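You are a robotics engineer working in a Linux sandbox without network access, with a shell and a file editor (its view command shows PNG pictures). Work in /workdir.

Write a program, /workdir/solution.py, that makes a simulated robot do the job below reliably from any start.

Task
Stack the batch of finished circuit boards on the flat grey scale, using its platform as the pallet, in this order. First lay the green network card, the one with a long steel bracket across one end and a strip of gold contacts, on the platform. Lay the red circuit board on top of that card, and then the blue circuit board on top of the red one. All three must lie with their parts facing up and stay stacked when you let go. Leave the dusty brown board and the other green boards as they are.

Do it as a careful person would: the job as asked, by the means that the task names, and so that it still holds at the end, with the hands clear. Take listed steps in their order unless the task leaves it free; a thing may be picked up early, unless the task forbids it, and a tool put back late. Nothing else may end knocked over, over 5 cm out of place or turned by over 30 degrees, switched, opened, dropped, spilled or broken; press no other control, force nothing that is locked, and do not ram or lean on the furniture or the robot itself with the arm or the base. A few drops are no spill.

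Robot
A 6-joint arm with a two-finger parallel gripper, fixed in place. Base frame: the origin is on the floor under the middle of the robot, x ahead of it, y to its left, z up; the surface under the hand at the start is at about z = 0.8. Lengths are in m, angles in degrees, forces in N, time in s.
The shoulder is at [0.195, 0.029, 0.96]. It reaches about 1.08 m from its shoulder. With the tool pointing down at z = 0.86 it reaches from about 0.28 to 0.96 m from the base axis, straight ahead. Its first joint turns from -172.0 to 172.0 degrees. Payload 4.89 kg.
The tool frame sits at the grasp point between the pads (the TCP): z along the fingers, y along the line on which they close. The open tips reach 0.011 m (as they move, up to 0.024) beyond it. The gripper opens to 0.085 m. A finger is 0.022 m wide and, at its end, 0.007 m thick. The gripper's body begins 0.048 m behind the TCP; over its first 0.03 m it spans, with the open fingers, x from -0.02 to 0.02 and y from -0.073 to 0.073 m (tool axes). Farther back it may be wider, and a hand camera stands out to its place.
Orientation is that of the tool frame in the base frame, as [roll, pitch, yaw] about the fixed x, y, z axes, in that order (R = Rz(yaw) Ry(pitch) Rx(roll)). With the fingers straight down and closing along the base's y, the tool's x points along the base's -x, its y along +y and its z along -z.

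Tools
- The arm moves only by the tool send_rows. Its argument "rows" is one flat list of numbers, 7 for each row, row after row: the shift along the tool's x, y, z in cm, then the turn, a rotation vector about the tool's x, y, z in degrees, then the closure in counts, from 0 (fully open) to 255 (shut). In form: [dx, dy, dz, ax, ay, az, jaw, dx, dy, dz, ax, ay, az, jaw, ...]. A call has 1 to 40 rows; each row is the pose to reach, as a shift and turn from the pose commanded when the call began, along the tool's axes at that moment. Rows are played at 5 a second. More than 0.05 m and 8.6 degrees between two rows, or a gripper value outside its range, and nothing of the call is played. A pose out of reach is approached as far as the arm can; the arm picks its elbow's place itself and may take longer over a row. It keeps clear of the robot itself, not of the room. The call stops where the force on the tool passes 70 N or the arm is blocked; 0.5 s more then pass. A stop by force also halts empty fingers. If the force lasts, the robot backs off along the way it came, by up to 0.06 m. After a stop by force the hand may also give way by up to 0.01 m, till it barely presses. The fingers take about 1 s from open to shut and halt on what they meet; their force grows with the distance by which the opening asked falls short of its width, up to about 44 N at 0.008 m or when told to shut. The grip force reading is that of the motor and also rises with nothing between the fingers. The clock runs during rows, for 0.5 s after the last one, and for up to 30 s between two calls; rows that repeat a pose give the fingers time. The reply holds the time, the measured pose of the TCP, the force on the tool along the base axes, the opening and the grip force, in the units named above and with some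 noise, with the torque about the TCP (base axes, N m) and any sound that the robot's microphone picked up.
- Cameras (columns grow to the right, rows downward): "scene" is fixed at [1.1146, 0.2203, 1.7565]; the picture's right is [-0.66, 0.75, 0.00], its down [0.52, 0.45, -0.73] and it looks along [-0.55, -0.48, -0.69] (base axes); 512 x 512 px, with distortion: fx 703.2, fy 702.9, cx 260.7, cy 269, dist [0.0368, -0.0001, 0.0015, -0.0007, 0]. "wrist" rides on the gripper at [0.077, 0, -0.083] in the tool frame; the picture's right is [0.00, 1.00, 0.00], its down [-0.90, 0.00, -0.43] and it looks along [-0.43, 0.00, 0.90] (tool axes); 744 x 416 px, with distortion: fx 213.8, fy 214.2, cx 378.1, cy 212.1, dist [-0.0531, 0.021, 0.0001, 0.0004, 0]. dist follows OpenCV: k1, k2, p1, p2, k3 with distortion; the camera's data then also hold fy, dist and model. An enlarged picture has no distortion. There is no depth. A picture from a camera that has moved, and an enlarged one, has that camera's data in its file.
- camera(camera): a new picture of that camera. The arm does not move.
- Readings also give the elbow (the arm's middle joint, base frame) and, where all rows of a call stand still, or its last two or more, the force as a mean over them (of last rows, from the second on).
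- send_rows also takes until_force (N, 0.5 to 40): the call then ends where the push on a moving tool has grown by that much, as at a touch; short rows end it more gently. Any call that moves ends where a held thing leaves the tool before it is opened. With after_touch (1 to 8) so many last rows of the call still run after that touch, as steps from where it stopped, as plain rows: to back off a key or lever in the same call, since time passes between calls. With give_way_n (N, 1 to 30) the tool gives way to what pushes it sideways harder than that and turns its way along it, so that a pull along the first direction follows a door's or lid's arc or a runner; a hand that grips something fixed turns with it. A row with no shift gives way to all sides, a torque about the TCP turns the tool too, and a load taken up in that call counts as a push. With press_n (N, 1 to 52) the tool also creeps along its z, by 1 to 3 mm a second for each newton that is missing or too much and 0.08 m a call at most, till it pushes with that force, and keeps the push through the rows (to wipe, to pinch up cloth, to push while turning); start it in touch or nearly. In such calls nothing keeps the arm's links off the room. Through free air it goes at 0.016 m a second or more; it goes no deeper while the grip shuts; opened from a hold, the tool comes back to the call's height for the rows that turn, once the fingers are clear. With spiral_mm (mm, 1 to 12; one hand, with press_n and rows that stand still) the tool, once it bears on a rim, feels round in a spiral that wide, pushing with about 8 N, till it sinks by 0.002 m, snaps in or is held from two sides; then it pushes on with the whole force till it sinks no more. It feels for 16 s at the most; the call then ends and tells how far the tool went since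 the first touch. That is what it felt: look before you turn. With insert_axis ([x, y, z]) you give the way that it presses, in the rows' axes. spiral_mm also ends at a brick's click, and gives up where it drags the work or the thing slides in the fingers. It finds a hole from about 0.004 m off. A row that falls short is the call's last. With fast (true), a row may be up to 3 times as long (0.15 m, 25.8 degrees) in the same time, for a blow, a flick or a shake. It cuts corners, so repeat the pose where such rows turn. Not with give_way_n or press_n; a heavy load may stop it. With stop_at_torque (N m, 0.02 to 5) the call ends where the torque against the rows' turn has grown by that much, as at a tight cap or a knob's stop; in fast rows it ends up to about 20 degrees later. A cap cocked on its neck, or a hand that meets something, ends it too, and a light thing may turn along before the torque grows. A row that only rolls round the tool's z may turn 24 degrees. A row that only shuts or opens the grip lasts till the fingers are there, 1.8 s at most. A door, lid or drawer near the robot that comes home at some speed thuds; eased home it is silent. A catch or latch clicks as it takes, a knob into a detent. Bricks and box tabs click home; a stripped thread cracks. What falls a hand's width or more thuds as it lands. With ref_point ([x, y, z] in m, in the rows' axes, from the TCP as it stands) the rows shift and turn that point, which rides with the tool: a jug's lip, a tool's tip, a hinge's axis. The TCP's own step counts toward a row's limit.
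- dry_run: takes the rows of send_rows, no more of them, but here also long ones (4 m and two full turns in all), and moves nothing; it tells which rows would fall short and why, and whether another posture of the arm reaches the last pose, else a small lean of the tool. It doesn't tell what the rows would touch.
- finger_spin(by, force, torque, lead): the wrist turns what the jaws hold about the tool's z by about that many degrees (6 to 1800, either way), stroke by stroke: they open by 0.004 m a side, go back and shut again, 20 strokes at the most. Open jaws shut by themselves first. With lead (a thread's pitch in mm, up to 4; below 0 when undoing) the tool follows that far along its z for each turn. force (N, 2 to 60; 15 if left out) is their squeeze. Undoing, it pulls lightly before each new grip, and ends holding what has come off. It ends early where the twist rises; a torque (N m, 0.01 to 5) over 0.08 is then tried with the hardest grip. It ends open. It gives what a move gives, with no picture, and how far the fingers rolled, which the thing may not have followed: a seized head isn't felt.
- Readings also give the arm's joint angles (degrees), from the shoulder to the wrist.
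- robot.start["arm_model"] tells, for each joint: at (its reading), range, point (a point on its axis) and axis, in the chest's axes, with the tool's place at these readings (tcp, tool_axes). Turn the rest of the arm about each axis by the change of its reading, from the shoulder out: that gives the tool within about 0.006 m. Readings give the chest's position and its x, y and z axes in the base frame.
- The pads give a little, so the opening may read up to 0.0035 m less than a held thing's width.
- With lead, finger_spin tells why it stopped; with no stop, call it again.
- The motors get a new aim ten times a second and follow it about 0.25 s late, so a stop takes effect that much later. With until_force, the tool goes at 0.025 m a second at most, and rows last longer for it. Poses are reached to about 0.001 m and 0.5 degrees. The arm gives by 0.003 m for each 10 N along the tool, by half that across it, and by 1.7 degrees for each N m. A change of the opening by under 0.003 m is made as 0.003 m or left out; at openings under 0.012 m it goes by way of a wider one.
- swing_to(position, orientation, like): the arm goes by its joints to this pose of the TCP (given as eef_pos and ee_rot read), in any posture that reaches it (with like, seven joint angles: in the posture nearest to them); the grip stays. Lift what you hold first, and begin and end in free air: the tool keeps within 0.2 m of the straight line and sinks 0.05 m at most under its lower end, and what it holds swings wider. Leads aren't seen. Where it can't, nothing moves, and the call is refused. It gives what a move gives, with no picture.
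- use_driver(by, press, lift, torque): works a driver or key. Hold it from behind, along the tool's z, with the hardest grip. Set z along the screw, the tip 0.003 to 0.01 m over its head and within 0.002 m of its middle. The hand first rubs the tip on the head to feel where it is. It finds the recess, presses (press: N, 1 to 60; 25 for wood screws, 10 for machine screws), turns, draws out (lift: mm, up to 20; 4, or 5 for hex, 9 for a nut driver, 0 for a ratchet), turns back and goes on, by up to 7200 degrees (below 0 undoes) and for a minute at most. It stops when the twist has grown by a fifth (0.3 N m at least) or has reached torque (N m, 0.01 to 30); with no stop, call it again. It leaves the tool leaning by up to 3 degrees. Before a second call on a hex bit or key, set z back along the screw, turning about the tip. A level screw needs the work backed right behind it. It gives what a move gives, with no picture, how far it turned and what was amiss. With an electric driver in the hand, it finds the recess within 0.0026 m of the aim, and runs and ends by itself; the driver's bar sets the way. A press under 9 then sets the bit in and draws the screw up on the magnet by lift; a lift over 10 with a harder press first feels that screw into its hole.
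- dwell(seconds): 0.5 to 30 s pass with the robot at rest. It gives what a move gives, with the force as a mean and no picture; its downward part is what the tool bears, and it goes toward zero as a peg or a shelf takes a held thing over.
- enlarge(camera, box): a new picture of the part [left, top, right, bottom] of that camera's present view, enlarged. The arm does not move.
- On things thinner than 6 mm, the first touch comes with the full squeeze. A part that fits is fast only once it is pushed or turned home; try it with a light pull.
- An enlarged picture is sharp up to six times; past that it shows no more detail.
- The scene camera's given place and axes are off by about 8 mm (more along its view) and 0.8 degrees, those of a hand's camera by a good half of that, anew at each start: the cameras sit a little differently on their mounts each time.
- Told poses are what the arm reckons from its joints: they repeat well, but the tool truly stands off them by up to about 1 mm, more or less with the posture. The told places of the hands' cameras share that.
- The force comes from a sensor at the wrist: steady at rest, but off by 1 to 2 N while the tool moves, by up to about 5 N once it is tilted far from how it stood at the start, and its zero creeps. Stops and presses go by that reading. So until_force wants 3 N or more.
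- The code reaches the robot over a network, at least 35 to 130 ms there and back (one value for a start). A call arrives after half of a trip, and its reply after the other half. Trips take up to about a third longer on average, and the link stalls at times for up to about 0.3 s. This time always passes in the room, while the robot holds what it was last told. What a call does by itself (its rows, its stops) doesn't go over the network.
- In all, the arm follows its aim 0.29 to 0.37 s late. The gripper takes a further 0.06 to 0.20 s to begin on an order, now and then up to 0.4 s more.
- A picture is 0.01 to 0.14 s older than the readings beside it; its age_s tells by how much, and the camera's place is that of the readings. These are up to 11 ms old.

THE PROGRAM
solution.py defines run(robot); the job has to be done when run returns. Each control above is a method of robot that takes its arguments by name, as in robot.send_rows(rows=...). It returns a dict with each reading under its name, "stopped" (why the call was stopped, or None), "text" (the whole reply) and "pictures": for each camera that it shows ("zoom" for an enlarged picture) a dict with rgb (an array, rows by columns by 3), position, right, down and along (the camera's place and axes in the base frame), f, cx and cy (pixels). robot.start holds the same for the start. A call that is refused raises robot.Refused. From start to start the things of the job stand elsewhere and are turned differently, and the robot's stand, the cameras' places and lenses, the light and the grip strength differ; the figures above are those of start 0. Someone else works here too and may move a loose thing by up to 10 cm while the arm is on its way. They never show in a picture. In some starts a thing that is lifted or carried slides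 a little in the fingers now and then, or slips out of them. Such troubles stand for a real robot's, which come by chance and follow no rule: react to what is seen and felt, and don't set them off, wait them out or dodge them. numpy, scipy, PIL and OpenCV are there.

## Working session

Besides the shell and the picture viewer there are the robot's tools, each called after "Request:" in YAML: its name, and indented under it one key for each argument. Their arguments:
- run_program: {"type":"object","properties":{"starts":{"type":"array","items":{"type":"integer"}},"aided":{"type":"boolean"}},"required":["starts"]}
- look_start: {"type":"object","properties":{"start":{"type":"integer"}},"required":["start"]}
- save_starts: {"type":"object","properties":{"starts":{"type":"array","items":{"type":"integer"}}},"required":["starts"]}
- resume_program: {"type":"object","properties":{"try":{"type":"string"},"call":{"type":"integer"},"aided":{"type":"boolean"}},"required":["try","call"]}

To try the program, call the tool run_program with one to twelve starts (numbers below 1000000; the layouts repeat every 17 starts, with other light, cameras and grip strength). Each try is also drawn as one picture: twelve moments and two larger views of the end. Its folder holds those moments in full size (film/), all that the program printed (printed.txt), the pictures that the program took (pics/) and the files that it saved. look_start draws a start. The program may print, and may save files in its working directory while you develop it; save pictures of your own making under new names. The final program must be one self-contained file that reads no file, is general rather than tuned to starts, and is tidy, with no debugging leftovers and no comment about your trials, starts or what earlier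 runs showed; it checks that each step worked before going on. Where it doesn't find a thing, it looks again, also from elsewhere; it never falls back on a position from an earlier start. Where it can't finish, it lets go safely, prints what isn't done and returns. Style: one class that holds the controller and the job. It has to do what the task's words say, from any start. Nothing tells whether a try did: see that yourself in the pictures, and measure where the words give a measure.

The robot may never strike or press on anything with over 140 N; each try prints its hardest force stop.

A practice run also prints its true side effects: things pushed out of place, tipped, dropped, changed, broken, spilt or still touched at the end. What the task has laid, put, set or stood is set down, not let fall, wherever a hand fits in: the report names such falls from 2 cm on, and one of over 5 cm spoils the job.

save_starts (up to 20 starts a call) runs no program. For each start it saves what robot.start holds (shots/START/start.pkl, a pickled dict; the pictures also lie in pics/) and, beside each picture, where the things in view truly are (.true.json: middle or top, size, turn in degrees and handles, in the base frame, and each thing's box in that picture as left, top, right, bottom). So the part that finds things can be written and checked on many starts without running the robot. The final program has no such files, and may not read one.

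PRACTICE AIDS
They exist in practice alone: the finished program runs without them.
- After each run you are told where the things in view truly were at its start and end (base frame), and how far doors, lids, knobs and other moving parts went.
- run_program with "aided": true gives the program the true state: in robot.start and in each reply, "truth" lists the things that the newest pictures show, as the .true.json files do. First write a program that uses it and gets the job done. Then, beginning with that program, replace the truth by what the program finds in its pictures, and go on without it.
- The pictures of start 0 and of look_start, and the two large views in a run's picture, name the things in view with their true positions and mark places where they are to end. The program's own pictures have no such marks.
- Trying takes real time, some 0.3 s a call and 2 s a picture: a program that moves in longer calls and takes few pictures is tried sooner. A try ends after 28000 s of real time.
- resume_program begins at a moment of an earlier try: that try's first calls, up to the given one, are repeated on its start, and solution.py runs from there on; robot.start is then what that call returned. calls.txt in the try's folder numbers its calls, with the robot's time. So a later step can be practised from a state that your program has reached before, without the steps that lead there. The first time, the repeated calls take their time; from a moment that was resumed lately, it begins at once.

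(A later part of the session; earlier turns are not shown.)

Request:
run_program:
  starts: [0]
  aided: true

```text
start 0: the program ran to its end; ended at 45 s after 17 calls; force stops 0; side effects: none; picture: runs/015_start0/film.png
truly, at the start (base frame, m): network card middle [0.82, -0.385, 0.811], turned -137.0 degrees; parts scale pan top [0.494, -0.239, 0.818], turned -135.0 degrees; donor board middle [0.177, -0.592, 0.805], turned 74.0 degrees; blue circuit board middle [0.447, -0.721, 0.805], turned 131.0 degrees; parts scale tare button middle [0.381, -0.204, 0.819], slid to -0.0 (shut 0.0, open 0.002); cell contact slider middle [0.453, -0.537, 0.839], slid to 0.0 (shut 0.0, open 0.007); cell tester load key middle [0.431, -0.585, 0.828], slid to -0.0 (shut 0.0, open 0.002); parts scale middle [0.481, -0.226, 0.809], turned -135.0 degrees; cell tester middle [0.456, -0.576, 0.821], turned -135.0 degrees; aa battery middle [0.377, -0.627, 0.807], turned -45.0 degrees; aa battery middle [0.358, -0.647, 0.807], turned -45.0 degrees; aa battery middle [0.338, -0.667, 0.807], turned -45.0 degrees; blue wire middle [0.643, -0.404, 0.804]; red wire middle [0.646, -0.388, 0.803]; black wire middle [0.65, -0.414, 0.808]; orange wire middle [0.652, -0.392, 0.805]
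truly, at the end (base frame, m): network card middle [0.82, -0.385, 0.811], turned -137.0 degrees; parts scale pan top [0.494, -0.239, 0.818], turned -135.0 degrees; donor board middle [0.177, -0.592, 0.805], turned 74.0 degrees; blue circuit board middle [0.447, -0.721, 0.805], turned 131.0 degrees; board preheater power switch middle [0.614, -0.724, 0.851], slid to 0.0 (shut 0.0, open 0.012); used cell box middle [0.543, -0.653, 0.821], turned -135.0 degrees; board preheater middle [0.615, -0.799, 0.828], turned -135.0 degrees; insulating tape middle [0.594, -0.806, 1.229], turned -135.0 degrees; sprung cell contact middle [0.459, -0.542, 0.836], slid to -0.0 (shut 0.0, open 0.004); cell contact slider middle [0.453, -0.537, 0.839], slid to 0.0 (shut 0.0, open 0.007); cell tester middle [0.456, -0.576, 0.821], turned -135.0 degrees; cell tester load key middle [0.431, -0.585, 0.828], slid to -0.0 (shut 0.0, open 0.002); long drive rail middle [0.716, -0.497, 0.805], turned 169.0 degrees; board preheater plug middle [0.732, -0.916, 0.93], turned -135.0 degrees; slim drive rail middle [0.725, -0.485, 0.805], turned 171.0 degrees; aa battery middle [0.377, -0.627, 0.807], turned -45.0 degrees
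truly, parts that move: parts scale tare button slides from 0 (shut) to 2 (open) mm: -0 at the start, -0 to -0 on the way, -0 at the end; cell contact slider slides from 0 (shut) to 7 (open) mm: 0 at the start, 0 to 0 on the way, 0 at the end; cell tester load key slides from 0 (shut) to 2 (open) mm: -0 at the start, -0 to -0 on the way, -0 at the end; board preheater power switch slides from 0 (shut) to 12 (open) mm: 0 at the start, 0 to 0 on the way, 0 at the end; sprung cell contact slides from 0 (shut) to 4 (open) mm: -0 at the start, -0 to -0 on the way, -0 at the end
```

```bash
cd /workdir; cat $(ls -d runs/*_start0 | tail -1)/log.txt | cut -c1-170
```

```text
  1.9 c1    rows 2 z1026.3 F -0.01 gap 0.0149   
 22.7 c13 cal [ 3.7  1.  -4.9] [-0.53 -0.22 -0.3 ] 1840
 22.7 c13 find scale
 22.7 c13    match scal v3 3 0.67 0.95 (-78.1 -473.0 823.2 y44.8 t1.2) dT(-559.1 -247.0 y89.8; z809 t0)
 33.7 c14    rows 14 z974.6 F 0.7 gap 0.0149  REACH 
 33.7 c15    match scal v15 2 0.20 0.88 (-94.3 -467.1 825.5 y42.7 t12.4) 
 33.7 c15    match scal v15 3 0.17 0.96 (-66.6 -438.4 814.6 y43.6 t5.6) 
 33.7 c15    match scal v5 3 0.51 0.70 (675.7 -816.1 812.0 y44.8 t3.8) 
 43.4 c16    rows 21 z971.4 F 0.4 gap 0.0149 e commanded pose is now the measured one  
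 43.4 c16 >> Giving up: the hand was stopped on its way: stopped in row 21: the arm was blocked; the commanded pose is now the measured one
 45.1 c17 >> Not done: the network card is not on the scale.
 45.1 c17 >> Not done: the red board is not on the network card.
 45.1 c17 >> Not done: the blue board is not on the red board.
 45.1 c17 cpu 13
```

```bash
cd /workdir && ls && cat dev/build && cat dev/vision.py
```

```text
__pycache__
dev
pics
runs
shots
solution.py
start0
#!/bin/bash
cd /workdir; cat dev/vision.py dev/job.py > dev/clean.py
if [ "$1" = final ]; then cp dev/clean.py solution.py; else cat dev/clean.py dev/hooks.py $1 > solution.py; fi
python -m py_compile solution.py && (python -m pyflakes dev/clean.py 2>/dev/null; true)
"""Stack the network card, the red board and the blue board on the scale.

Lengths are in mm and angles in degrees; a pose is a 4 x 4 matrix.  The frame of a board lies
in its top face, z up.  Things are found by fitting drawings of them to the pictures.
"""
import cv2
import numpy as np
from scipy.optimize import least_squares
from scipy.sparse import coo_matrix
from scipy.sparse.csgraph import dijkstra
from scipy.spatial.transform import Rotation

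BENCH = 800.0

# ---------------------------------------------------------------- drawings

BLACK, CHIP, GREY, PINS = (22, 24, 24), (52, 52, 56), (85, 95, 82), (85, 78, 85)
SILVER, STEEL, IVORY, TAN = (145, 145, 145), (95, 100, 80), (230, 220, 200), (135, 105, 78)
GOLD, BRASS, RUST = (195, 150, 62), (55, 44, 34), (88, 70, 52)
GREEN, DARK_GREEN, PALE_GREEN = (35, 115, 50), (25, 70, 35), (130, 180, 122)


def block(x, y, length, width, height, colour, side=None, foot=0.0):
    """A box as (outline, foot, height, top colour, side colour)."""
    corners = np.array([(-1, -1), (1, -1), (1, 1), (-1, 1)]) * (length / 2, width / 2)
    return corners + (x, y), foot, height, colour, side or colour


def mark(x, y, length, width, colour, height=0.0):
    return block(x, y, length, width, height, colour, foot=height)


def disc(x, y, diameter, height, colour, side=None):
    angles = np.linspace(0, 2 * np.pi, 12, endpoint=False)
    rim = np.c_[np.cos(angles), np.sin(angles)] * diameter / 2
    return rim + (x, y), 0.0, height, colour, side or colour


def rounded_slab(length, width, radius, depth, colour):
    angles = np.radians([90 * quarter + part for quarter in range(4) for part in range(0, 91, 15)])
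    signs = np.repeat([(1, 1), (-1, 1), (-1, -1), (1, -1)], 7, axis=0)
    rim = signs * (length / 2 - radius, width / 2 - radius) + radius * np.c_[np.cos(angles), np.sin(angles)]
    return rim, -depth, 0.0, colour, BLACK


def circuit_board(length, width, colour, marks, resistors, chips_along, chips_across, header, capacitors):
    """The solids of a board from its parts list, the low ones first."""
    solids = [block(0, 0, length, width, 0, colour, foot=-1.6), *marks]
    solids += [disc(i * (length / 2 - 4), j * (width / 2 - 4), 3, 0, BLACK) for i in (-1, 1) for j in (-1, 1)]
    solids += [block(x, y, 6.5, 1.6, 2.2, TAN) for x, y in resistors]
    for chips, order in ((chips_along, 1), (chips_across, -1)):
        for x, y, size in chips:
            solids.append(block(x, y, *(size - 1, 8.6)[::order], 1.7, PINS))
            solids.append(block(x, y, *(size, 5.7)[::order], 2.7, CHIP, BLACK, foot=1.7))
    solids.append(block(*header, 24.4, 5, 5.5, BRASS, BLACK))
    return solids + [disc(x, y, 4.4, height, SILVER, BLACK) for x, y, height in capacitors]


SCALE = dict(
    name='scale', mean=(120, 122, 122), foot=18.0, grain=2.0, outline=True, patch=(-120, 120, -95, 95),
    solids=[rounded_slab(220, 170, 20, 6, (120, 122, 122)), mark(-89, 0, 28, 60, (140, 165, 140)),
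            mark(90, 0, 5, 42, (135, 137, 137)), disc(-87, -55, 18, 2, CHIP)])

CARD = dict(
    name='network card', mean=(58, 94, 62), foot=4.3, grain=1.0, outline=False, patch=(-52, 64, -39, 17),
    seat=(-4, 3, 4.3), leeway=9, grips=[(-16.1, 9.3, 15, 1, 4.4), (-6, -26.7, 90, -4, 4.4)],
    bracket=[block(-60, 0, 11, 121, 14.1, STEEL, foot=-4.3)],
    solids=[
        block(5, -7.85, 119, 50.3, 0, GREEN, foot=-1.6), block(24.9, -36.8, 79.2, 7.6, 0, GOLD, foot=-1.6),
        mark(-38.6, -9.2, 32, 34, DARK_GREEN), mark(-29.6, 15.9, 24.5, 2.5, PALE_GREEN),
        mark(19.2, -29.4, 19.5, 3, PALE_GREEN), mark(13.4, 2.5, 19, 2.5, PALE_GREEN),
        mark(27.2, -10.7, 3, 12.5, PALE_GREEN), mark(-5, -11.4, 5, 11.5, PALE_GREEN),
        mark(52.1, -24.4, 19, 1.5, PALE_GREEN), mark(0.7, -37, 0.8, 7, GREY), mark(49, -37, 0.8, 7, GREY),
        block(1.5, 9, 8, 7, 1, (110, 110, 72)), block(-11.4, -23.4, 7, 3, 1, BLACK), block(38.1, -14.4, 3, 4.5, 1, BLACK),
        disc(-46.5, 12.8, 6, 0.5, STEEL), disc(-46, -27.7, 5.5, 0.5, STEEL),
        block(10.8, -11.4, 23, 19, 1, (145, 132, 114)), block(10.2, -11.7, 20, 14, 2, CHIP, foot=1),
        mark(9.9, -10.4, 13, 2.5, SILVER, 2), block(26.4, 10, 5, 10, 3, STEEL, BLACK),
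        block(16.4, 12.5, 9.5, 8, 5.3, IVORY, STEEL), block(53.2, -0.4, 18, 37, 4.5, GREY, BLACK),
        mark(53.5, -1, 12.5, 36, BLACK, 4.5), mark(53, -7.7, 7.5, 15.5, DARK_GREEN, 3),
        block(-31.8, -11.6, 14.5, 19.5, 5, BLACK), mark(-30.6, -11.6, 4, 16.5, GREY, 5), block(-49, 4.3, 11, 7, 5, BLACK),
        disc(-16.1, 9.3, 4.4, 9.3, STEEL, BLACK), disc(-6, -26.7, 4.4, 9.3, STEEL, BLACK), disc(39.5, -8.7, 4.4, 9.3, STEEL, BLACK),
        block(-47.5, -11.9, 15, 15.5, 11.5, GREY, BLACK), mark(-44.8, -11.7, 10, 8.5, TAN, 11.5)])

RED = dict(
    name='red board', mean=(90, 55, 56), foot=1.6, grain=1.0, outline=False, patch=(-56, 56, -35, 35),
    seat=(18, -10, 10.9), leeway=6, grips=[(-11.8, -21.5, 0, 2, 5.6), (34.5, -24.1, 0, 0, 5), (41.8, 15.8, 0, 5, 5.6)],
    solids=circuit_board(
        112, 70, (100, 38, 40), marks=[mark(0, -32, 24, 2, (160, 96, 96))],
        resistors=[(-39.2, 24.4), (-40.8, 7.7), (20.3, 19.8), (-6.4, -6.2), (11.6, -5.7), (-21.4, -15.8),
                   (0, -23.9), (1, -28), (-32.8, -31.7)],
        chips_along=[(-20.4, 28.5, 24.5), (-33.2, -6.3, 17.2), (9.5, -15.3, 17.2)],
        chips_across=[(-23.6, 14.9, 17.5), (6.1, 27.1, 10), (31.1, 9.2, 17.2)], header=(34.5, -24.1),
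        capacitors=[(29.3, -3.1, 5.5), (41.8, 15.8, 7.4), (-35.7, 18.3, 7.4), (-11.8, -21.5, 7.4)]))

BLUE = dict(
    name='blue board', mean=(62, 70, 94), foot=1.6, grain=1.0, outline=False, patch=(-48, 48, -34, 34),
    seat=(0, 0, 9.7), leeway=8, grips=[(-22.2, -6.2, 5, 4, 4.4), (1.8, 23.8, 0, -6, 5), (43.2, -20.8, 0, 5, 5.6)],
    solids=circuit_board(
        96, 68, (22, 50, 105),
        marks=[mark(0, -31, 22, 2.5, (80, 120, 175)), mark(1.6, -8.7, 23, 11, RUST), mark(14.8, -5.6, 8, 6.5, RUST)],
        resistors=[(-22.7, 29.8), (-18.3, 19), (-26.2, 10.6), (1.6, 8.1), (24.4, 23.6), (-35.9, -16.7),
                   (-31.7, -20.5), (-30.2, -24.4), (1.3, -25.9)],
        chips_along=[(-33.6, 19.8, 20), (16.8, 16.2, 20), (26.2, -25.4, 20)],
        chips_across=[(-36.2, -3.5, 19.5), (35.4, 19.6, 9.7), (31.9, -3.7, 24.8)], header=(1.8, 23.8),
        capacitors=[(-22.2, -6.2, 6.4), (-35.8, 29, 6.6), (43.2, -20.8, 8)]))

# The part of the wrist picture that the nearly shut fingers hide, in units of the focal length.
FINGERS = np.array([(-0.22, 0.07), (0.22, 0.07), (0.32, 0.23), (0.32, 0.36), (0.55, 0.35), (1.2, 1.05),
                    (-1.2, 1.05), (-0.55, 0.35), (-0.32, 0.36), (-0.32, 0.23)])

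# ---------------------------------------------------------------- geometry


def pose(position=(0, 0, 0), turn=(0, 0, 0)):
    """The pose at a position, turned by a rotation vector."""
    matrix = np.eye(4)
    matrix[:3, :3] = Rotation.from_rotvec(turn, degrees=True).as_matrix()
    matrix[:3, 3] = position
    return matrix


def level(x, y, z, yaw=0.0):
    return pose((x, y, z), (0, 0, yaw))


def inverse(matrix):
    return np.linalg.inv(matrix)


def carry(matrix, points):
    return np.asarray(points, float) @ matrix[:3, :3].T + matrix[:3, 3]


def turn_of(matrix):
    return Rotation.from_matrix(matrix[:3, :3]).as_rotvec(degrees=True)


def yaw_of(matrix):
    return np.degrees(np.arctan2(matrix[1, 0], matrix[0, 0]))


def tilt_of(matrix):
    return np.degrees(np.arccos(min(1.0, abs(matrix[2, 2]))))


def levelled(matrix):
    return level(*matrix[:3, 3], yaw_of(matrix))


def apart(one, other):
    """The distance between two poses as seen from above."""
    return np.linalg.norm(one[:2, 3] - other[:2, 3])


def wrap(angle):
    return (angle + 180) % 360 - 180


def corners_of(solids):
    return np.vstack([np.c_[rim, np.full(len(rim), z)] for rim, foot, top, *_ in solids for z in (foot, top)])


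def hull_of(thing):
    """All corners of a thing, in its own frame."""
    return corners_of(thing['solids'] + thing.get('bracket', []))

# ---------------------------------------------------------------- pictures


def make_view(picture, on_wrist):
    """A picture with its camera's pose, its lens and a mask of the pixels that can be used."""
    camera = pose(1000 * np.asarray(picture['position']))
    camera[:3, :3] = Rotation.from_matrix(np.c_[picture['right'], picture['down'], picture['along']]).as_matrix()
    view = dict(rgb=picture['rgb'], camera=camera, dist=picture.get('dist', (0,) * 5),
                focal=np.array([picture['f'], picture.get('fy', picture['f'])]),
                centre=np.array([picture['cx'], picture['cy']]))
    view['mask'] = np.zeros(view['rgb'].shape[:2], np.uint8)
    view['mask'][2:-2, 2:-2] = 1
    if on_wrist:
        cv2.fillPoly(view['mask'], [np.int32(FINGERS * view['focal'] + view['centre'])], 0)
    return view


def project(view, points):
    """The pixels at which points of the base frame show."""
    local = carry(inverse(view['camera']), points).astype(np.float32)
    depth = np.maximum(local[..., 2], 1e-3)
    x, y = np.clip(local[..., 0] / depth, -3, 3), np.clip(local[..., 1] / depth, -3, 3)
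    k1, k2, p1, p2, k3 = view['dist']
    r2 = np.minimum(x * x + y * y, 2 * np.sum((view['centre'] / view['focal']) ** 2))
    radial = 1 + r2 * (k1 + r2 * (k2 + r2 * k3))
    bent = np.stack([x * radial + 2 * p1 * x * y + p2 * (r2 + 2 * x * x),
                     y * radial + 2 * p2 * x * y + p1 * (r2 + 2 * y * y)], -1)
    return (bent * view['focal'] + view['centre']).astype(np.float32)


def lattice(bounds, step):
    """Points of the plane z = 0; x grows with the column and y with the row."""
    x, y = np.meshgrid(np.arange(bounds[0], bounds[1], step), np.arange(bounds[2], bounds[3], step))
    return np.dstack([x, y, 0 * x])


def sample(view, points):
    """The picture's colours at a lattice of points, and where they are to be trusted."""
    pixels = project(view, points)
    return (cv2.remap(view['rgb'], pixels, None, cv2.INTER_LINEAR).astype(np.float32),
            cv2.remap(view['mask'], pixels, None, cv2.INTER_NEAREST).astype(np.float32))


def hide(view, thing, where):
    """The view without the pixels that a thing covers."""
    mask = view['mask'].copy()
    outline = cv2.convexHull(np.int32(project(view, carry(where, hull_of(thing)))))
    cv2.fillConvexPoly(mask, outline, 0)
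    cv2.polylines(mask, [outline], True, 0, 9)
    return dict(view, mask=mask)


def blur(image, sigma):
    return cv2.GaussianBlur(image, (0, 0), sigma, borderType=cv2.BORDER_CONSTANT)


def smooth(image, mask, sigma):
    """A blur that draws only on the masked pixels."""
    return blur(image * mask[..., None], sigma) / (blur(mask, sigma)[..., None] + 1e-6)


def tone(rgb):
    """Logarithmic brightness, in which a shadow is a mere offset."""
    return np.log(rgb + 25.0)


def render(thing, eye, bounds, step):
    """The thing as seen from the eye, cast onto its top face: colours, and its cover as a fourth channel."""
    fine = 0.25 * thing['grain']
    factor = int(round(step / fine))
    rows, columns = lattice(bounds, step).shape[:2]
    origin = np.array([bounds[0], bounds[2]]) - (step - fine) / 2
    canvas = np.zeros((rows * factor, columns * factor, 4), np.uint8)
    for rim, foot, top, colour, side in thing['solids']:
        low, high = [np.int32(16 * (eye[:2] + (rim - eye[:2]) * eye[2] / (eye[2] - z) - origin) / fine) for z in (foot, top)]
        cv2.fillConvexPoly(canvas, cv2.convexHull(np.vstack([low, high])), (*side, 255), shift=4)
        cv2.fillConvexPoly(canvas, high, (*colour, 255), shift=4)
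    return cv2.resize(canvas.astype(np.float32) / (1, 1, 1, 255), (columns, rows), interpolation=cv2.INTER_AREA).astype(np.float32)


def bounds_of(thing, margin):
    corners = corners_of(thing['solids'])
    low, high = corners.min(0) - margin, corners.max(0) + margin
    return low[0], high[0], low[1], high[1]


def pattern(rgb, mask, fine, coarse):
    """Local contrast in brightness and two colour axes, with strong edges tamed."""
    detail = tone(smooth(rgb, mask, fine))
    return np.tanh((detail - smooth(detail, mask, coarse)) @ OPPONENT / 0.25) * mask[..., None]


def colour_match(thing, mean):
    """From 1 to 0 as a mean colour departs from the hue of the thing."""
    hue, own = [tone(np.float32(colour)) @ OPPONENT[:, 1:] for colour in (mean, thing['mean'])]
    return np.exp(-((hue - own) ** 2).sum(-1) / (0.12 + 0.3 * own @ own))


def overlay(thing, view, where, step, ring):
    """The picture and the drawing on one lattice of the thing's face, and the mask to compare them in."""
    bounds = bounds_of(thing, 12 * thing['grain'])
    points = lattice(bounds, step)
    eye = carry(inverse(where), view['camera'][:3, 3])
    photo, visible = sample(view, carry(where, points))
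    if eye[2] < 30:
        eye[2], visible = 30, 0 * visible
    drawing = render(thing, eye, bounds, step)
    inside = np.float32(drawing[..., 3] > 0.5)
    face = visible * inside > 0
    if face.any():
        gain = drawing[face][:, :3].mean() / (photo[face].mean() + 1)
        outside = visible * (1 - cv2.dilate(inside, np.ones((5, 5))))
        drawing[..., :3] += (1 - drawing[..., 3:]) * gain * smooth(photo, outside, 4 * thing['grain'] / step)
    kernel = np.ones((2 * int(abs(ring) / step + 0.5) + 1,) * 2)
    mask = visible * (cv2.dilate(inside, kernel) if ring > 0 else cv2.erode(inside, kernel))
    return points, eye, photo, drawing, mask, face.sum() / inside.sum()


def linearise(thing, view, where, sigma):
    """Normal equations for the change of pose that best lays the recoloured drawing on the picture."""
    step = max(0.5 * thing['grain'], sigma / 2)
    points, eye, photo, drawing, mask, _ = overlay(thing, view, where, step, 1.5 * sigma if thing['outline'] else -1)
    used = mask > 0
    if used.sum() < 60:
        return np.zeros((6, 6)), np.zeros(6)
    both = smooth(np.dstack([photo, drawing]), mask, sigma / step)
    both[..., :6] = tone(both[..., :6])
    both -= smooth(both, mask, (3 * sigma + 4 * thing['grain']) / step)
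    shown, drawn = both[used][:, :3], both[used][:, 3:]
    weight = np.ones(len(shown), np.float32)
    for _ in range(2):
        weighted = drawn.T * weight
        mix = np.linalg.solve(weighted @ drawn + 1e-5 * len(drawn) * np.eye(4), weighted @ shown)
        error = shown - drawn @ mix
        square = (error ** 2).sum(1)
        spread = 4 * np.median(square) + 1e-6
        weight = 1 / (1 + square / spread)
    down, right = [slope[used] for slope in np.gradient(both[..., 3:] @ mix, step, axis=(0, 1))]
    x, y = points[used][:, :1], points[used][:, 1:2]
    up = (right * (x - eye[0]) + down * (y - eye[1])) / eye[2]
    turns = np.radians(1) * np.stack([up * y, -up * x, down * x - right * y], -1)
    jacobian = -np.concatenate([np.stack([right, down, up], -1), turns], -1)
    weighted = (jacobian * (weight / spread * (step / sigma) ** 2 / 4)[:, None, None]).reshape(-1, 6).T
    return weighted @ jacobian.reshape(-1, 6), weighted @ error.ravel()


def refine(thing, views, where, sigmas=(4, 2, 1), slack=(10, 6)):
    """Fit a thing's pose to views, from coarse to fine; slack is how far its height and tilt may be off."""
    guess = where
    stiffness = np.diag(1 / np.array([50, 50, slack[0], slack[1], slack[1], 50.0]) ** 2)
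    for sigma in np.multiply(sigmas, thing['grain']):
        for _ in range(6):
            terms = [linearise(thing, view, where, sigma) for view in views]
            off = inverse(where) @ guess
            change = np.linalg.solve(stiffness + sum(term[0] for term in terms),
                                     stiffness @ np.r_[off[:3, 3], turn_of(off)] + sum(term[1] for term in terms))
            change /= max(1, np.abs(change).max() / (3 * sigma))
            where = where @ pose(change[:3], change[3:])
            if np.abs(change).max() < 0.1 * sigma:
                break
    return where


def judge(thing, view, where):
    """How well the thing's face matches the picture at this pose, and what share of it is in view."""
    _, _, photo, drawing, mask, seen = overlay(thing, view, where, 0.5 * thing['grain'], 2 if thing['outline'] else -1.5)
    if mask.sum() < 1000:
        return 0.0, seen
    shown, drawn = [pattern(rgb, mask, 2.5, 12) for rgb in (photo, drawing[..., :3])]
    likeness = (shown * drawn).sum() / (np.sqrt((shown ** 2).sum() * (drawn ** 2).sum()) + 1e-6)
    return float(likeness * colour_match(thing, photo[mask > 0].mean(0)) ** 0.5), seen


def candidates(thing, view, centre, radius, height, count=3):
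    """The level poses round a place at which the thing's drawing best matches the picture."""
    step = 2.0 * thing['grain']
    drawing = render(thing, np.array([0, 0, 1e4]), thing['patch'], step)
    colours = drawing[..., :3] + (1 - drawing[..., 3:]) * np.float32((35, 45, 62))
    template = pattern(colours, np.ones(colours.shape[:2], np.float32), 1, 5)
    reach = radius + np.abs(thing['patch']).max()
    photo, visible = sample(view, lattice((-reach, reach, -reach, reach), step / 2) + (*centre[:2], height))
    size = (len(photo) // 2,) * 2
    photo = cv2.resize(photo, size, interpolation=cv2.INTER_AREA)
    visible = np.float32(cv2.resize(visible, size, interpolation=cv2.INTER_AREA) > 0.99)
    layers = np.dstack([pattern(photo, visible, 1, 5), colour_match(thing, smooth(photo, visible, 7)) * visible])
    middle, shape = (size[0] - 1) / 2, template.shape[1::-1]
    peaks = []
    for yaw in range(0, 360, 6):
        turned = cv2.warpAffine(layers, cv2.getRotationMatrix2D((middle, middle), yaw, 1), size)
        image = np.ascontiguousarray(turned[..., :3])
        scores = cv2.matchTemplate(image, template, cv2.TM_CCORR) / np.sqrt((template ** 2).sum() * template[..., 0].size)
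        energy, colour = [cv2.blur(layer, shape, anchor=(0, 0))[:len(scores), :scores.shape[1]]
                          for layer in ((image ** 2).sum(2), turned[..., 3])]
        _, score, _, corner = cv2.minMaxLoc(scores / np.sqrt(energy + 0.02) * np.sqrt(np.abs(colour)))
        shift = (np.array(corner) - middle) * step - thing['patch'][::2]
        peaks.append((score, level(*centre[:2], height, yaw) @ pose((*shift, 0))))
    best = []
    for score, where in sorted(peaks, key=lambda peak: -peak[0]):
        if all(np.linalg.norm(where[:2, 3] - other[:2, 3]) > 15 or abs(wrap(yaw_of(where) - yaw_of(other))) > 20 for _, other in best):
            best.append((score, where))
    return best[:count]


OPPONENT = np.float32([(0.33, 1.0, 0.5), (0.33, -1.0, 0.5), (0.33, 0.0, -1.0)])


def calibrate(views):
    """The error of the wrist camera's told pose, from marks on the bench that several views share.

    Returns the correction and the number of marks that agree with it.
    """
    sift = cv2.SIFT_create(3000, contrastThreshold=0.02)
    marks = []
    for view in views:
        step = (view['camera'][2, 3] - BENCH) / 280
        points = lattice((-280 * step, 280 * step) * 2, step) + (*view['camera'][:2, 3], BENCH)
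        photo, visible = sample(view, points)
        grey = photo.mean(2)
        grey -= cv2.GaussianBlur(grey, (0, 0), 10)
        grey /= np.sqrt(cv2.GaussianBlur(grey * grey, (0, 0), 20)) + 2
        keys, codes = sift.detectAndCompute(np.uint8(np.clip(128 + 40 * grey, 0, 255)), cv2.erode(np.uint8(visible), np.ones((9, 9))))
        if len(keys) > 1:
            places = points[0, 0] + step * np.array([(key.pt[0] - 0.25, key.pt[1] - 0.25, 0) for key in keys])
            marks.append((view['camera'], places, codes))
    pairs = []
    for index, (camera, places, codes) in enumerate(marks):
        for other, other_places, other_codes in marks[:index]:
            near = np.uint8(np.linalg.norm(places[:, None] - other_places, axis=2) < 30)
            matches = [two[0] for two in cv2.BFMatcher().knnMatch(codes, other_codes, 2, mask=near)
                       if len(two) == 2 and two[0].distance < 0.7 * two[1].distance]
            pairs.append(((camera, places[[match.queryIdx for match in matches]]),
                          (other, other_places[[match.trainIdx for match in matches]])))

    def on_bench(camera, places, correction):
        eye = (camera @ correction)[:3, 3]
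        rays = carry(camera @ correction @ inverse(camera), places) - eye
        return eye[:2] + rays[:, :2] * (BENCH - eye[2]) / rays[:, 2:]

    def misfit(values):
        correction = pose(values[:3], values[3:])
        gaps = [(on_bench(*one, correction) - on_bench(*two, correction)).ravel() for one, two in pairs]
        return np.concatenate(gaps + [values / (50, 50, 50, 5, 5, 5)])

    values = np.zeros(6)
    for tolerance in (4, 1.5, 0.5):
        values = least_squares(misfit, values, loss='cauchy', f_scale=tolerance).x
    return pose(values[:3], values[3:]), int(np.sum(np.linalg.norm(misfit(values).reshape(-1, 2), axis=1) < 1))


def match(thing, view, guesses, slack=(10, 6)):
    """The best of the guesses after fitting, as (score, share in view, pose)."""
    fits = []
    for guess in guesses:
        where = refine(thing, [view], guess, slack=slack)
        score, seen = judge(thing, view, where)
        fits.append((score if seen > 0.25 else 0.0, seen, where))
    return max(fits, key=lambda fit: fit[0])


def search(thing, view, centre, radius, rises):
    """The best match round a place, at several heights over the bench, as (score, share in view, pose)."""
    peaks = [peak for rise in rises for peak in candidates(thing, view, centre, radius, BENCH + thing['foot'] + rise)]
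    guesses = [where for _, where in sorted(peaks, key=lambda peak: -peak[0])[:4]]
    return match(thing, view, guesses, slack=(15, 15) if len(rises) > 1 else (3, 2))

# ---------------------------------------------------------------- the map of the bench


MAP, CELL = (-100, 1100, -1100, 200), 10.0


def relief(views):
    """The height of each cell of the map over the bench, by stereo; NaN where the views don't tell."""
    flat = []
    for view in views:
        mask = np.float32(view['mask'])
        detail = tone(smooth(np.float32(view['rgb']), mask, 0.8))
        detail -= smooth(detail, mask, 6)
        flat.append(dict(view, rgb=detail / (np.sqrt(smooth(detail * detail, mask, 5).mean(2, keepdims=True)) + 0.03)))
    points = lattice(MAP, CELL / 4)
    heights = np.arange(0, 64, 4.0)
    agreement = []
    for height in heights:
        layers, masks = map(np.array, zip(*[sample(view, points + (0, 0, BENCH + height)) for view in flat]))
        layers *= masks[..., None]
        products = (layers.sum(0) ** 2 - (layers ** 2).sum(0)).mean(2)
        pairs = masks.sum(0) ** 2 - masks.sum(0)
        agreement.append((blur(products, 3) / (blur(pairs, 3) + 1))[::4, ::4] - 0.0015 * height)
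    best = cv2.medianBlur(np.float32(heights[np.argmax(agreement, 0)]), 3)
    return np.where(np.max(agreement, 0) > 0.07, best, np.nan)


def cell_of(xy):
    """The row and column of a place on the map."""
    x, y = np.clip(xy[:2], MAP[::2], np.subtract(MAP[1::2], CELL))
    return int(round((y - MAP[2]) / CELL)), int(round((x - MAP[0]) / CELL))


def risk_of(heights):
    """How bad a landing place each cell would be for a board: 1 for the bare bench."""
    return 1 + cv2.GaussianBlur(np.nan_to_num(heights, nan=15.0) ** 2, (0, 0), 30 / CELL) / 25


def plan_route(heights, start, goal):
    """Points (x, y, free height) of a way from start to goal that keeps over bare bench where it can."""
    risk = risk_of(heights)
    index = np.arange(risk.size).reshape(risk.shape)
    inner = index[2:-2, 2:-2].ravel()
    moves = [(0, 1), (1, 0), (1, 1), (1, -1), (1, 2), (1, -2), (2, 1), (2, -1)]
    tails = np.tile(inner, len(moves))
    heads = np.concatenate([inner + row * risk.shape[1] + column for row, column in moves])
    costs = np.repeat(np.linalg.norm(moves, axis=1), len(inner)) * (risk.flat[tails] + risk.flat[heads])
    graph = coo_matrix((costs, (tails, heads)), shape=(risk.size,) * 2).tocsr()
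    onward = dijkstra(graph, directed=False, indices=index[cell_of(goal)], return_predecessors=True)[1]
    cells = [index[cell_of(start)]]
    while onward[cells[-1]] >= 0:
        cells.append(onward[cells[-1]])
    way = np.vstack([start[:2], lattice(MAP, CELL).reshape(-1, 3)[cells[1:-1], :2], goal[:2]])
    for _ in range(4):
        way[1:-1] = (way[:-2] + way[1:-1] + way[2:]) / 3
    footprint = cv2.getStructuringElement(cv2.MORPH_ELLIPSE, (15, 15))
    tallest = cv2.dilate(np.nan_to_num(heights, nan=24.0), footprint)
    free = np.clip([1.3 * tallest[cell_of(point)] + 15 for point in way], 30, 70)
    free = (free - 0.4 * np.linalg.norm(way[:, None] - way, axis=2)).max(1)
    return np.c_[way, BENCH + free]
```

```bash
cd /workdir && cat dev/job.py
```

```text
# ---------------------------------------------------------------- the robot and the job


BOARDS = (CARD, RED, BLUE)
PAN = pose((18, 0, 0))                  # the middle of the platform in the scale's frame
DOWN = pose(turn=(180, 0, 0))           # the tool's frame in an upright frame
TIP = 23.8                              # from the TCP to the nearly shut fingertips
AJAR, SHUT = 210, 255                   # closures: ready to pinch a part, and pinching
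TRAVEL = BENCH + 105                    # the lowest TCP height at which the empty hand travels
LIKELY, SURE = 0.36, 0.48               # scores of a match

# Places from which to look over the bench: bearing, distance, turn of the hand, height over the bench.
SURVEY = [(-75, 530, 10, 230), (-66, 770, -60, 230), (-47, 720, 10, 230), (-28, 770, 80, 230), (-31, 500, 10, 230),
          (-55, 510, -50, 130)]
WIDER = [(-50, 560, 80, 260), (-38, 790, -70, 210), (-58, 790, 70, 210), (-80, 760, 0, 230), (-100, 600, 0, 230),
         (-10, 620, 0, 260), (-50, 400, 0, 230)]


class Stacker:
    """Finds the boards, pinches each by one of its upright parts and lays it on the one below."""

    def __init__(self, robot):
        self.robot = robot
        self.axis = 1000 * np.add(robot.start['chest position'], robot.start['arm_model']['point'][0])[:2]
        self.read(robot.start)
        self.jaw = 0
        self.correction = np.eye(4)
        self.lens = make_view(robot.start['pictures']['wrist'], True)
        self.mount = inverse(self.tool) @ self.lens['camera']
        self.overview = []
        self.heights = None
        self.places = {}
        self.misses = {board['name']: 0 for board in BOARDS}
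        self.looks = 0
        self.held = self.in_hand = self.pinched = None
        self.stacked = 0

    # ------------------------------------------------------------ moving

    def read(self, reply):
        self.tool = pose(1000 * np.array(reply['eef_pos']))
        self.tool[:3, :3] = Rotation.from_euler('xyz', reply['ee_rot'], degrees=True).as_matrix()
        self.gap = 1000 * reply['finger_gap']

    def facing(self, place):
        """The yaw of the hand at a place that has the wrist in the middle of its range."""
        x, y = place[:2] - self.axis
        return np.degrees(np.arctan2(y, x) - np.arctan2(133, np.hypot(x, y))) + 180

    def swing(self, tool):
        return wrap(yaw_of(tool) - self.facing(tool[:3, 3]))

    def within_reach(self, tool):
        """The pose, drawn in towards the robot if the arm is too short for it."""
        out = tool[:2, 3] - self.axis
        limit = 905 - 0.3 * (tool[2, 3] - 860)
        return pose((*out * min(0, limit / np.linalg.norm(out) - 1), 0)) @ tool

    def between(self, start, end, stride):
        """Poses from start to end, turning the way round that the wrist allows."""
        turn = self.facing(end[:3, 3]) + self.swing(end) - self.facing(start[:3, 3]) - self.swing(start)
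        lean = turn_of(inverse(start) @ pose(turn=(0, 0, -turn)) @ end)
        shift = end[:3, 3] - start[:3, 3]
        count = int(max(np.linalg.norm(shift) / stride, (abs(turn) + np.linalg.norm(lean)) / 8)) + 1
        path = []
        for share in np.linspace(0, 1, count + 1)[1:]:
            path.append(pose(turn=(0, 0, share * turn)) @ start @ pose(turn=share * lean))
            path[-1][:3, 3] = start[:3, 3] + share * shift
        return path

    def move(self, *targets, stride=45.0, **options):
        """Move through the poses and settle; returns why the move was stopped, or None."""
        path = [self.tool]
        for target in targets:
            path += self.between(path[-1], target, stride)
        path += [path[-1]] * 2
        for first in range(0, len(path) - 1, 21):
            steps = [inverse(path[first]) @ tool for tool in path[first + 1:first + 22]]
            rows = [float(value) for step in steps for value in (*step[:3, 3] / 10, *turn_of(step), self.jaw)]
            reply = self.robot.send_rows(rows=rows, **options)
            self.read(reply)
            if reply['stopped']:
                return reply['stopped']
        return None

    def grip(self, closure):
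        self.jaw = closure
        self.move()

    def travel(self, target):
        """Take the empty hand to a pose, over everything on the bench."""
        over = [self.within_reach(pose((0, 0, max(0, TRAVEL - tool[2, 3]))) @ tool) for tool in (self.tool, target)]
        stopped = self.move(*over)
        if stopped:
            raise RuntimeError(f'the hand was stopped on its way: {stopped}')

    # ------------------------------------------------------------ looking

    def picture(self):
        view = make_view(self.robot.camera(camera='wrist')['pictures']['wrist'], True)
        view['camera'] = view['camera'] @ self.correction
        return view

    def look_from(self, bearing, distance, turn, height):
        place = np.r_[self.axis + distance * np.array([np.cos(np.radians(bearing)), np.sin(np.radians(bearing))]), BENCH + height]
        self.travel(level(*place, self.facing(place) + turn) @ DOWN)
        return self.picture()

    def survey(self):
        """Look over the bench, calibrate the wrist camera on it and map what stands on it."""
        self.grip(AJAR)
        views = []
        for stop in SURVEY + WIDER:
            views.append(self.look_from(*stop))
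            if len(views) >= len(SURVEY):
                correction, support = calibrate(views)
                if support > 150:
                    break
        self.correction = correction
        self.mount = self.mount @ correction
        self.overview = [dict(view, camera=view['camera'] @ correction) for view in views]
        self.heights = relief(self.overview)

    def look_at(self, thing, where, height, aside=0):
        """A picture from a place that shows the whole thing, with the hand near its yaw for the pinch."""
        yaw = yaw_of(self.pinch_pose(thing, levelled(where))) if thing is not SCALE else self.facing(where[:3, 3])
        face = carry(where, lattice(thing['patch'], 8))
        options = []
        for turn in (0, 30, -30, 60, -60, 90, -90):
            over = level(*where[:2, 3], max(where[2, 3] + height, TRAVEL), yaw + aside + turn)
            tool = self.within_reach(over @ pose((-50, 0, 0)) @ DOWN)
            if abs(self.swing(tool)) < 150:
                options.append((sample(dict(self.lens, camera=tool @ self.mount), face)[1].mean() - abs(turn) / 900, tool))
        self.travel(max(options, key=lambda option: option[0])[1])
        return self.picture()

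    def leads(self, thing):
        """Poses at which the thing may lie, from looks ever farther afield."""
        rises = (0,) if thing is SCALE else (0, 18, 36)
        last = self.places.get(thing['name'])
        if last is None:
            looks = ((view, view['camera'][:3, 3], 300, (0,)) for view in self.overview)
        else:
            yield last
            looks = ((self.look_at(thing, last, 200, aside), last[:3, 3], 200, rises) for aside in (0, 70, -70))
        for view, centre, radius, heights in looks:
            score, _, where = search(thing, view, centre, radius, heights)
            if score > LIKELY:
                yield where
        for stop in SURVEY + WIDER:
            view = self.look_from(*stop)
            score, _, where = search(thing, view, view['camera'][:3, 3], 300, rises)
            if score > LIKELY:
                yield where

    def inspect(self, thing, guess):
        """The thing's pose from a close look near the guess, or None."""
        for aside in (0, 0, 60, -60):
            view = self.look_at(thing, guess, 160 if thing is SCALE else 95, aside)
            guesses = [guess, guess @ pose(turn=(0, 0, 180))] if thing is SCALE else [guess]
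            score, seen, where = match(thing, view, guesses)
            if score < SURE:
                score, seen, where = max((score, seen, where), search(thing, view, guess[:3, 3], 110, (0,) if thing is SCALE else (0, 18, 36)), key=lambda fit: fit[0])
            if score < LIKELY:
                return None
            if score > SURE and seen > 0.75 and apart(where, guess) < 30:
                return where
            guess = where
        return None

    def find(self, thing):
        for guess in self.leads(thing):
            where = self.inspect(thing, guess)
            if where is not None:
                self.places[thing['name']] = where
                return where
        raise LookupError(f"the {thing['name']} is nowhere to be seen with its face up")

    # ------------------------------------------------------------ picking up

    def grip_of(self, board):
        """The part to pinch; after two misses, the next one on the board's list."""
        return board['grips'][self.misses[board['name']] // 2 % len(board['grips'])]

    def pinch_pose(self, board, where):
        """The pose of the tool with its fingertips on the board, either side of the part to pinch."""
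        x, y, angle, shift, _ = self.grip_of(board)
        tools = [where @ level(x, y, TIP, angle) @ level(shift, 0, 0, half) @ DOWN for half in (0, 180)]
        return min(tools, key=lambda tool: abs(self.swing(tool) - 5))

    def pick_up(self, board):
        """Pinch the board where it was last seen and lift it; tells whether it is held."""
        name = board['name']
        where = self.places[name]
        lying = tilt_of(where) < 5
        tool = self.pinch_pose(board, levelled(where) if lying else where)
        offset = inverse(levelled(where) if lying else where) @ tool
        self.travel(tool @ pose((0, 0, -60)))
        stopped = self.move(tool @ pose((0, 0, -60)), tool @ pose((0, 0, -35)), stride=20)
        stopped = stopped or self.move(tool @ pose((0, 0, -14)), stride=5, until_force=5)
        score, _, where = match(board, self.picture(), [where], slack=(1, 1))
        if not stopped and score > LIKELY and apart(where, self.places[name]) < 10:
            where = levelled(where) if lying else where
            tool = where @ offset
            firm = lying and where[2, 3] < BENCH + board['foot'] + 5
            self.move(tool @ pose((0, 0, -13)))
            if self.move(tool @ pose((0, 0, 2.5 if firm else -0.5)), stride=2.5, until_force=3):
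                self.move(self.tool @ pose((0, 0, -0.4)))
            if (inverse(tool) @ self.tool)[2, 3] > -4:
                self.grip(SHUT)
                if abs(self.gap - self.grip_of(board)[4]) < 1.6:
                    self.held, self.in_hand, self.pinched = board, inverse(self.tool) @ where, self.gap
                    return True
                self.grip(AJAR)
        self.misses[name] += 1
        self.move(self.tool @ pose((0, 0, -40)), stride=20)
        return False

    def check_hold(self):
        """Measure how the board now sits in the fingers; returns the rest of the picture, or None if it is gone."""
        if self.gap < self.pinched - 2:
            return self.lose()
        view = self.picture()
        score, _, where = match(self.held, view, [self.tool @ self.in_hand], slack=(3, 3))
        if score < SURE:
            hinged = [self.tool @ pose((0, 0, TIP - 4), (0, angle, 0)) @ pose((0, 0, 4 - TIP)) @ self.in_hand
                      for angle in (0, -12, 12, -25, 25, -40, 40)]
            score, _, where = match(self.held, view, hinged)
        if score > LIKELY:
            self.in_hand = inverse(self.tool) @ where
        return hide(view, self.held, self.tool @ self.in_hand)

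    def lose(self):
        """Note where a board that slipped out must be, and raise the hand."""
        where = levelled(self.tool @ self.in_hand)
        where[2, 3] = BENCH + self.held['foot']
        self.places[self.held['name']] = where
        print(f"The {self.held['name']} slipped out of the fingers.")
        self.held = None
        self.move(pose((0, 0, 30)) @ self.tool, stride=20)
        self.grip(AJAR)

    # ------------------------------------------------------------ carrying and laying down

    def tool_for(self, where):
        """The pose of the tool that puts the held board at a pose; a slight tilt is left alone."""
        tool = where @ inverse(self.in_hand)
        if tilt_of(tool) < 3:
            tool = levelled(tool) @ DOWN
            tool[:3, 3] += where[:3, 3] - (tool @ self.in_hand)[:3, 3]
        return tool

    def ground(self):
        """The map of heights with the scale and the other boards drawn in."""
        heights = self.heights.copy()
        for thing in (SCALE, *BOARDS):
            if thing is not self.held and thing['name'] in self.places:
                hull = carry(self.places[thing['name']], hull_of(thing))
                cover = np.zeros(heights.shape, np.uint8)
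                cv2.fillConvexPoly(cover, cv2.convexHull(np.int32([cell_of(point)[::-1] for point in hull])), 1)
                top = hull[:, 2].max() - BENCH
                heights[cover > 0] = top if thing is SCALE else np.fmax(heights[cover > 0], top)
        return heights

    def haul(self, goal):
        """Carry the held board, level, to above a pose; returns the picture taken there, or None if it was lost."""
        start = self.tool @ self.in_hand
        route = plan_route(self.ground(), start[:3, 3], goal[:3, 3])
        route[:, 2] += self.held['foot']
        route[0, 2] = max(route[0, 2], start[2, 3] + 15 + np.sin(np.radians(tilt_of(start))) * 60)
        route[-1, 2] = max(route[-1, 2], goal[2, 3])
        self.move(self.within_reach(pose((0, 0, route[0, 2] - start[2, 3])) @ self.tool), stride=15)
        if self.check_hold() is None:
            return None
        ends = self.tool, self.tool_for(goal)
        turn = np.diff([self.facing(tool[:3, 3]) + self.swing(tool) for tool in ends])[0]
        yaws = yaw_of(goal) - turn * np.linspace(1, 0, len(route))
        tools = [self.within_reach(self.tool_for(level(*point, yaw))) for point, yaw in zip(route, yaws)]
        stopped = self.move(*tools, stride=25)
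        view = self.check_hold()
        if stopped and view is not None:
            raise RuntimeError(f'the board was stopped on its way: {stopped}')
        return view

    def set_down(self, goal):
        """Lower the held board onto a pose until it bears there, and let go."""
        for rise in (max(12, (self.tool @ self.in_hand)[2, 3] - goal[2, 3]), 6):
            self.move(self.tool_for(pose((0, 0, rise)) @ goal), stride=20)
            if self.check_hold() is None:
                return
        self.move(self.tool_for(pose((0, 0, 6)) @ goal))
        self.move(self.tool_for(pose((0, 0, -4)) @ goal), stride=1.5, until_force=3)
        self.let_go()

    def let_go(self):
        self.places[self.held['name']] = self.tool @ self.in_hand
        self.held = None
        self.grip(AJAR)
        self.move(self.tool @ pose((0, 0, -25)), stride=10)

    def park(self):
        """Lay the held board on the nearest stretch of bare bench."""
        start = self.tool @ self.in_hand
        cells = lattice(MAP, CELL)
        risk = cv2.dilate(risk_of(self.ground()), cv2.getStructuringElement(cv2.MORPH_ELLIPSE, (11, 11)))
        cost = risk + np.linalg.norm(cells[..., :2] - start[:2, 3], axis=2) / 300
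        place = cells[np.unravel_index(cost.argmin(), cost.shape)]
        goal = level(*place[:2], BENCH + self.held['foot'], yaw_of(start))
        if self.haul(goal) is not None:
            self.set_down(goal)

    # ------------------------------------------------------------ the job

    def below(self, board):
        return next(lower for lower, upper in zip((SCALE, *BOARDS), BOARDS) if upper is board)

    def seats(self, board):
        """The poses, a half turn apart, in which the board rests well on the thing below it."""
        support = levelled(self.places[self.below(board)['name']])
        halves = [pose(turn=(0, 0, half)) for half in (0, 180)]
        if board is CARD:
            return [support @ PAN @ half @ pose(board['seat']) for half in halves]
        return [support @ pose(board['seat']) @ half for half in halves]

    def seated(self, board):
        where = self.places[board['name']]
        return tilt_of(where) < 6 and any(
            apart(where, seat) < board['leeway'] and abs(where[2, 3] - seat[2, 3]) < 5
            and abs(wrap(yaw_of(where) - yaw_of(seat))) < 12 for seat in self.seats(board))

    def seat_for_held(self):
        return min(self.seats(self.held), key=lambda seat: abs(self.swing(self.tool_for(seat))))

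    def lay_held(self):
        """Carry the held board to the stack, make sure of what it is to lie on, and lay it there."""
        board, support = self.held, self.below(self.held)
        goal = self.seat_for_held()
        sideways = self.tool_for(goal)[:3, :3]
        start = self.tool @ self.in_hand
        stands = [pose(sideways @ (-35, side, 0) + (0, 0, 25)) @ goal for side in (-125, 125)]
        view = self.haul(min(stands, key=lambda stand: apart(stand, start)))
        if view is None:
            return
        known = self.places[support['name']]
        score, _, where = match(support, view, [known], slack=(2, 2))
        if score < LIKELY or apart(where, known) > 4 or abs(wrap(yaw_of(where) - yaw_of(known))) > 4 or tilt_of(where) > 6:
            print(f"The {support['name']} is not as it was.")
            self.park()
            self.stacked = max(0, self.stacked - 1)
            self.find(SCALE if self.stacked == 0 else BOARDS[self.stacked])
            return
        self.set_down(goal)

    def work(self):
        """One round: see whether the next board lies in its place, and if not, bring it there."""
        board = BOARDS[self.stacked]
        self.find(board)
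        if self.seated(board):
            print(f"The {board['name']} lies on the {self.below(board)['name']}.")
            self.stacked += 1
        elif self.pick_up(board):
            self.lay_held()

    def run(self):
        try:
            self.survey()
            self.find(SCALE)
            for _ in range(60):
                if self.stacked == len(BOARDS):
                    break
                self.work()
        except (LookupError, RuntimeError, self.robot.Refused) as trouble:
            print(f'Giving up: {trouble}')
        if self.held is not None:
            self.park()
        self.travel(pose((0, 0, BENCH + 220 - self.tool[2, 3])) @ self.tool)
        for board in BOARDS[self.stacked:]:
            print(f"Not done: the {board['name']} is not on the {self.below(board)['name']}.")


def run(robot):
    Stacker(robot).run()
```

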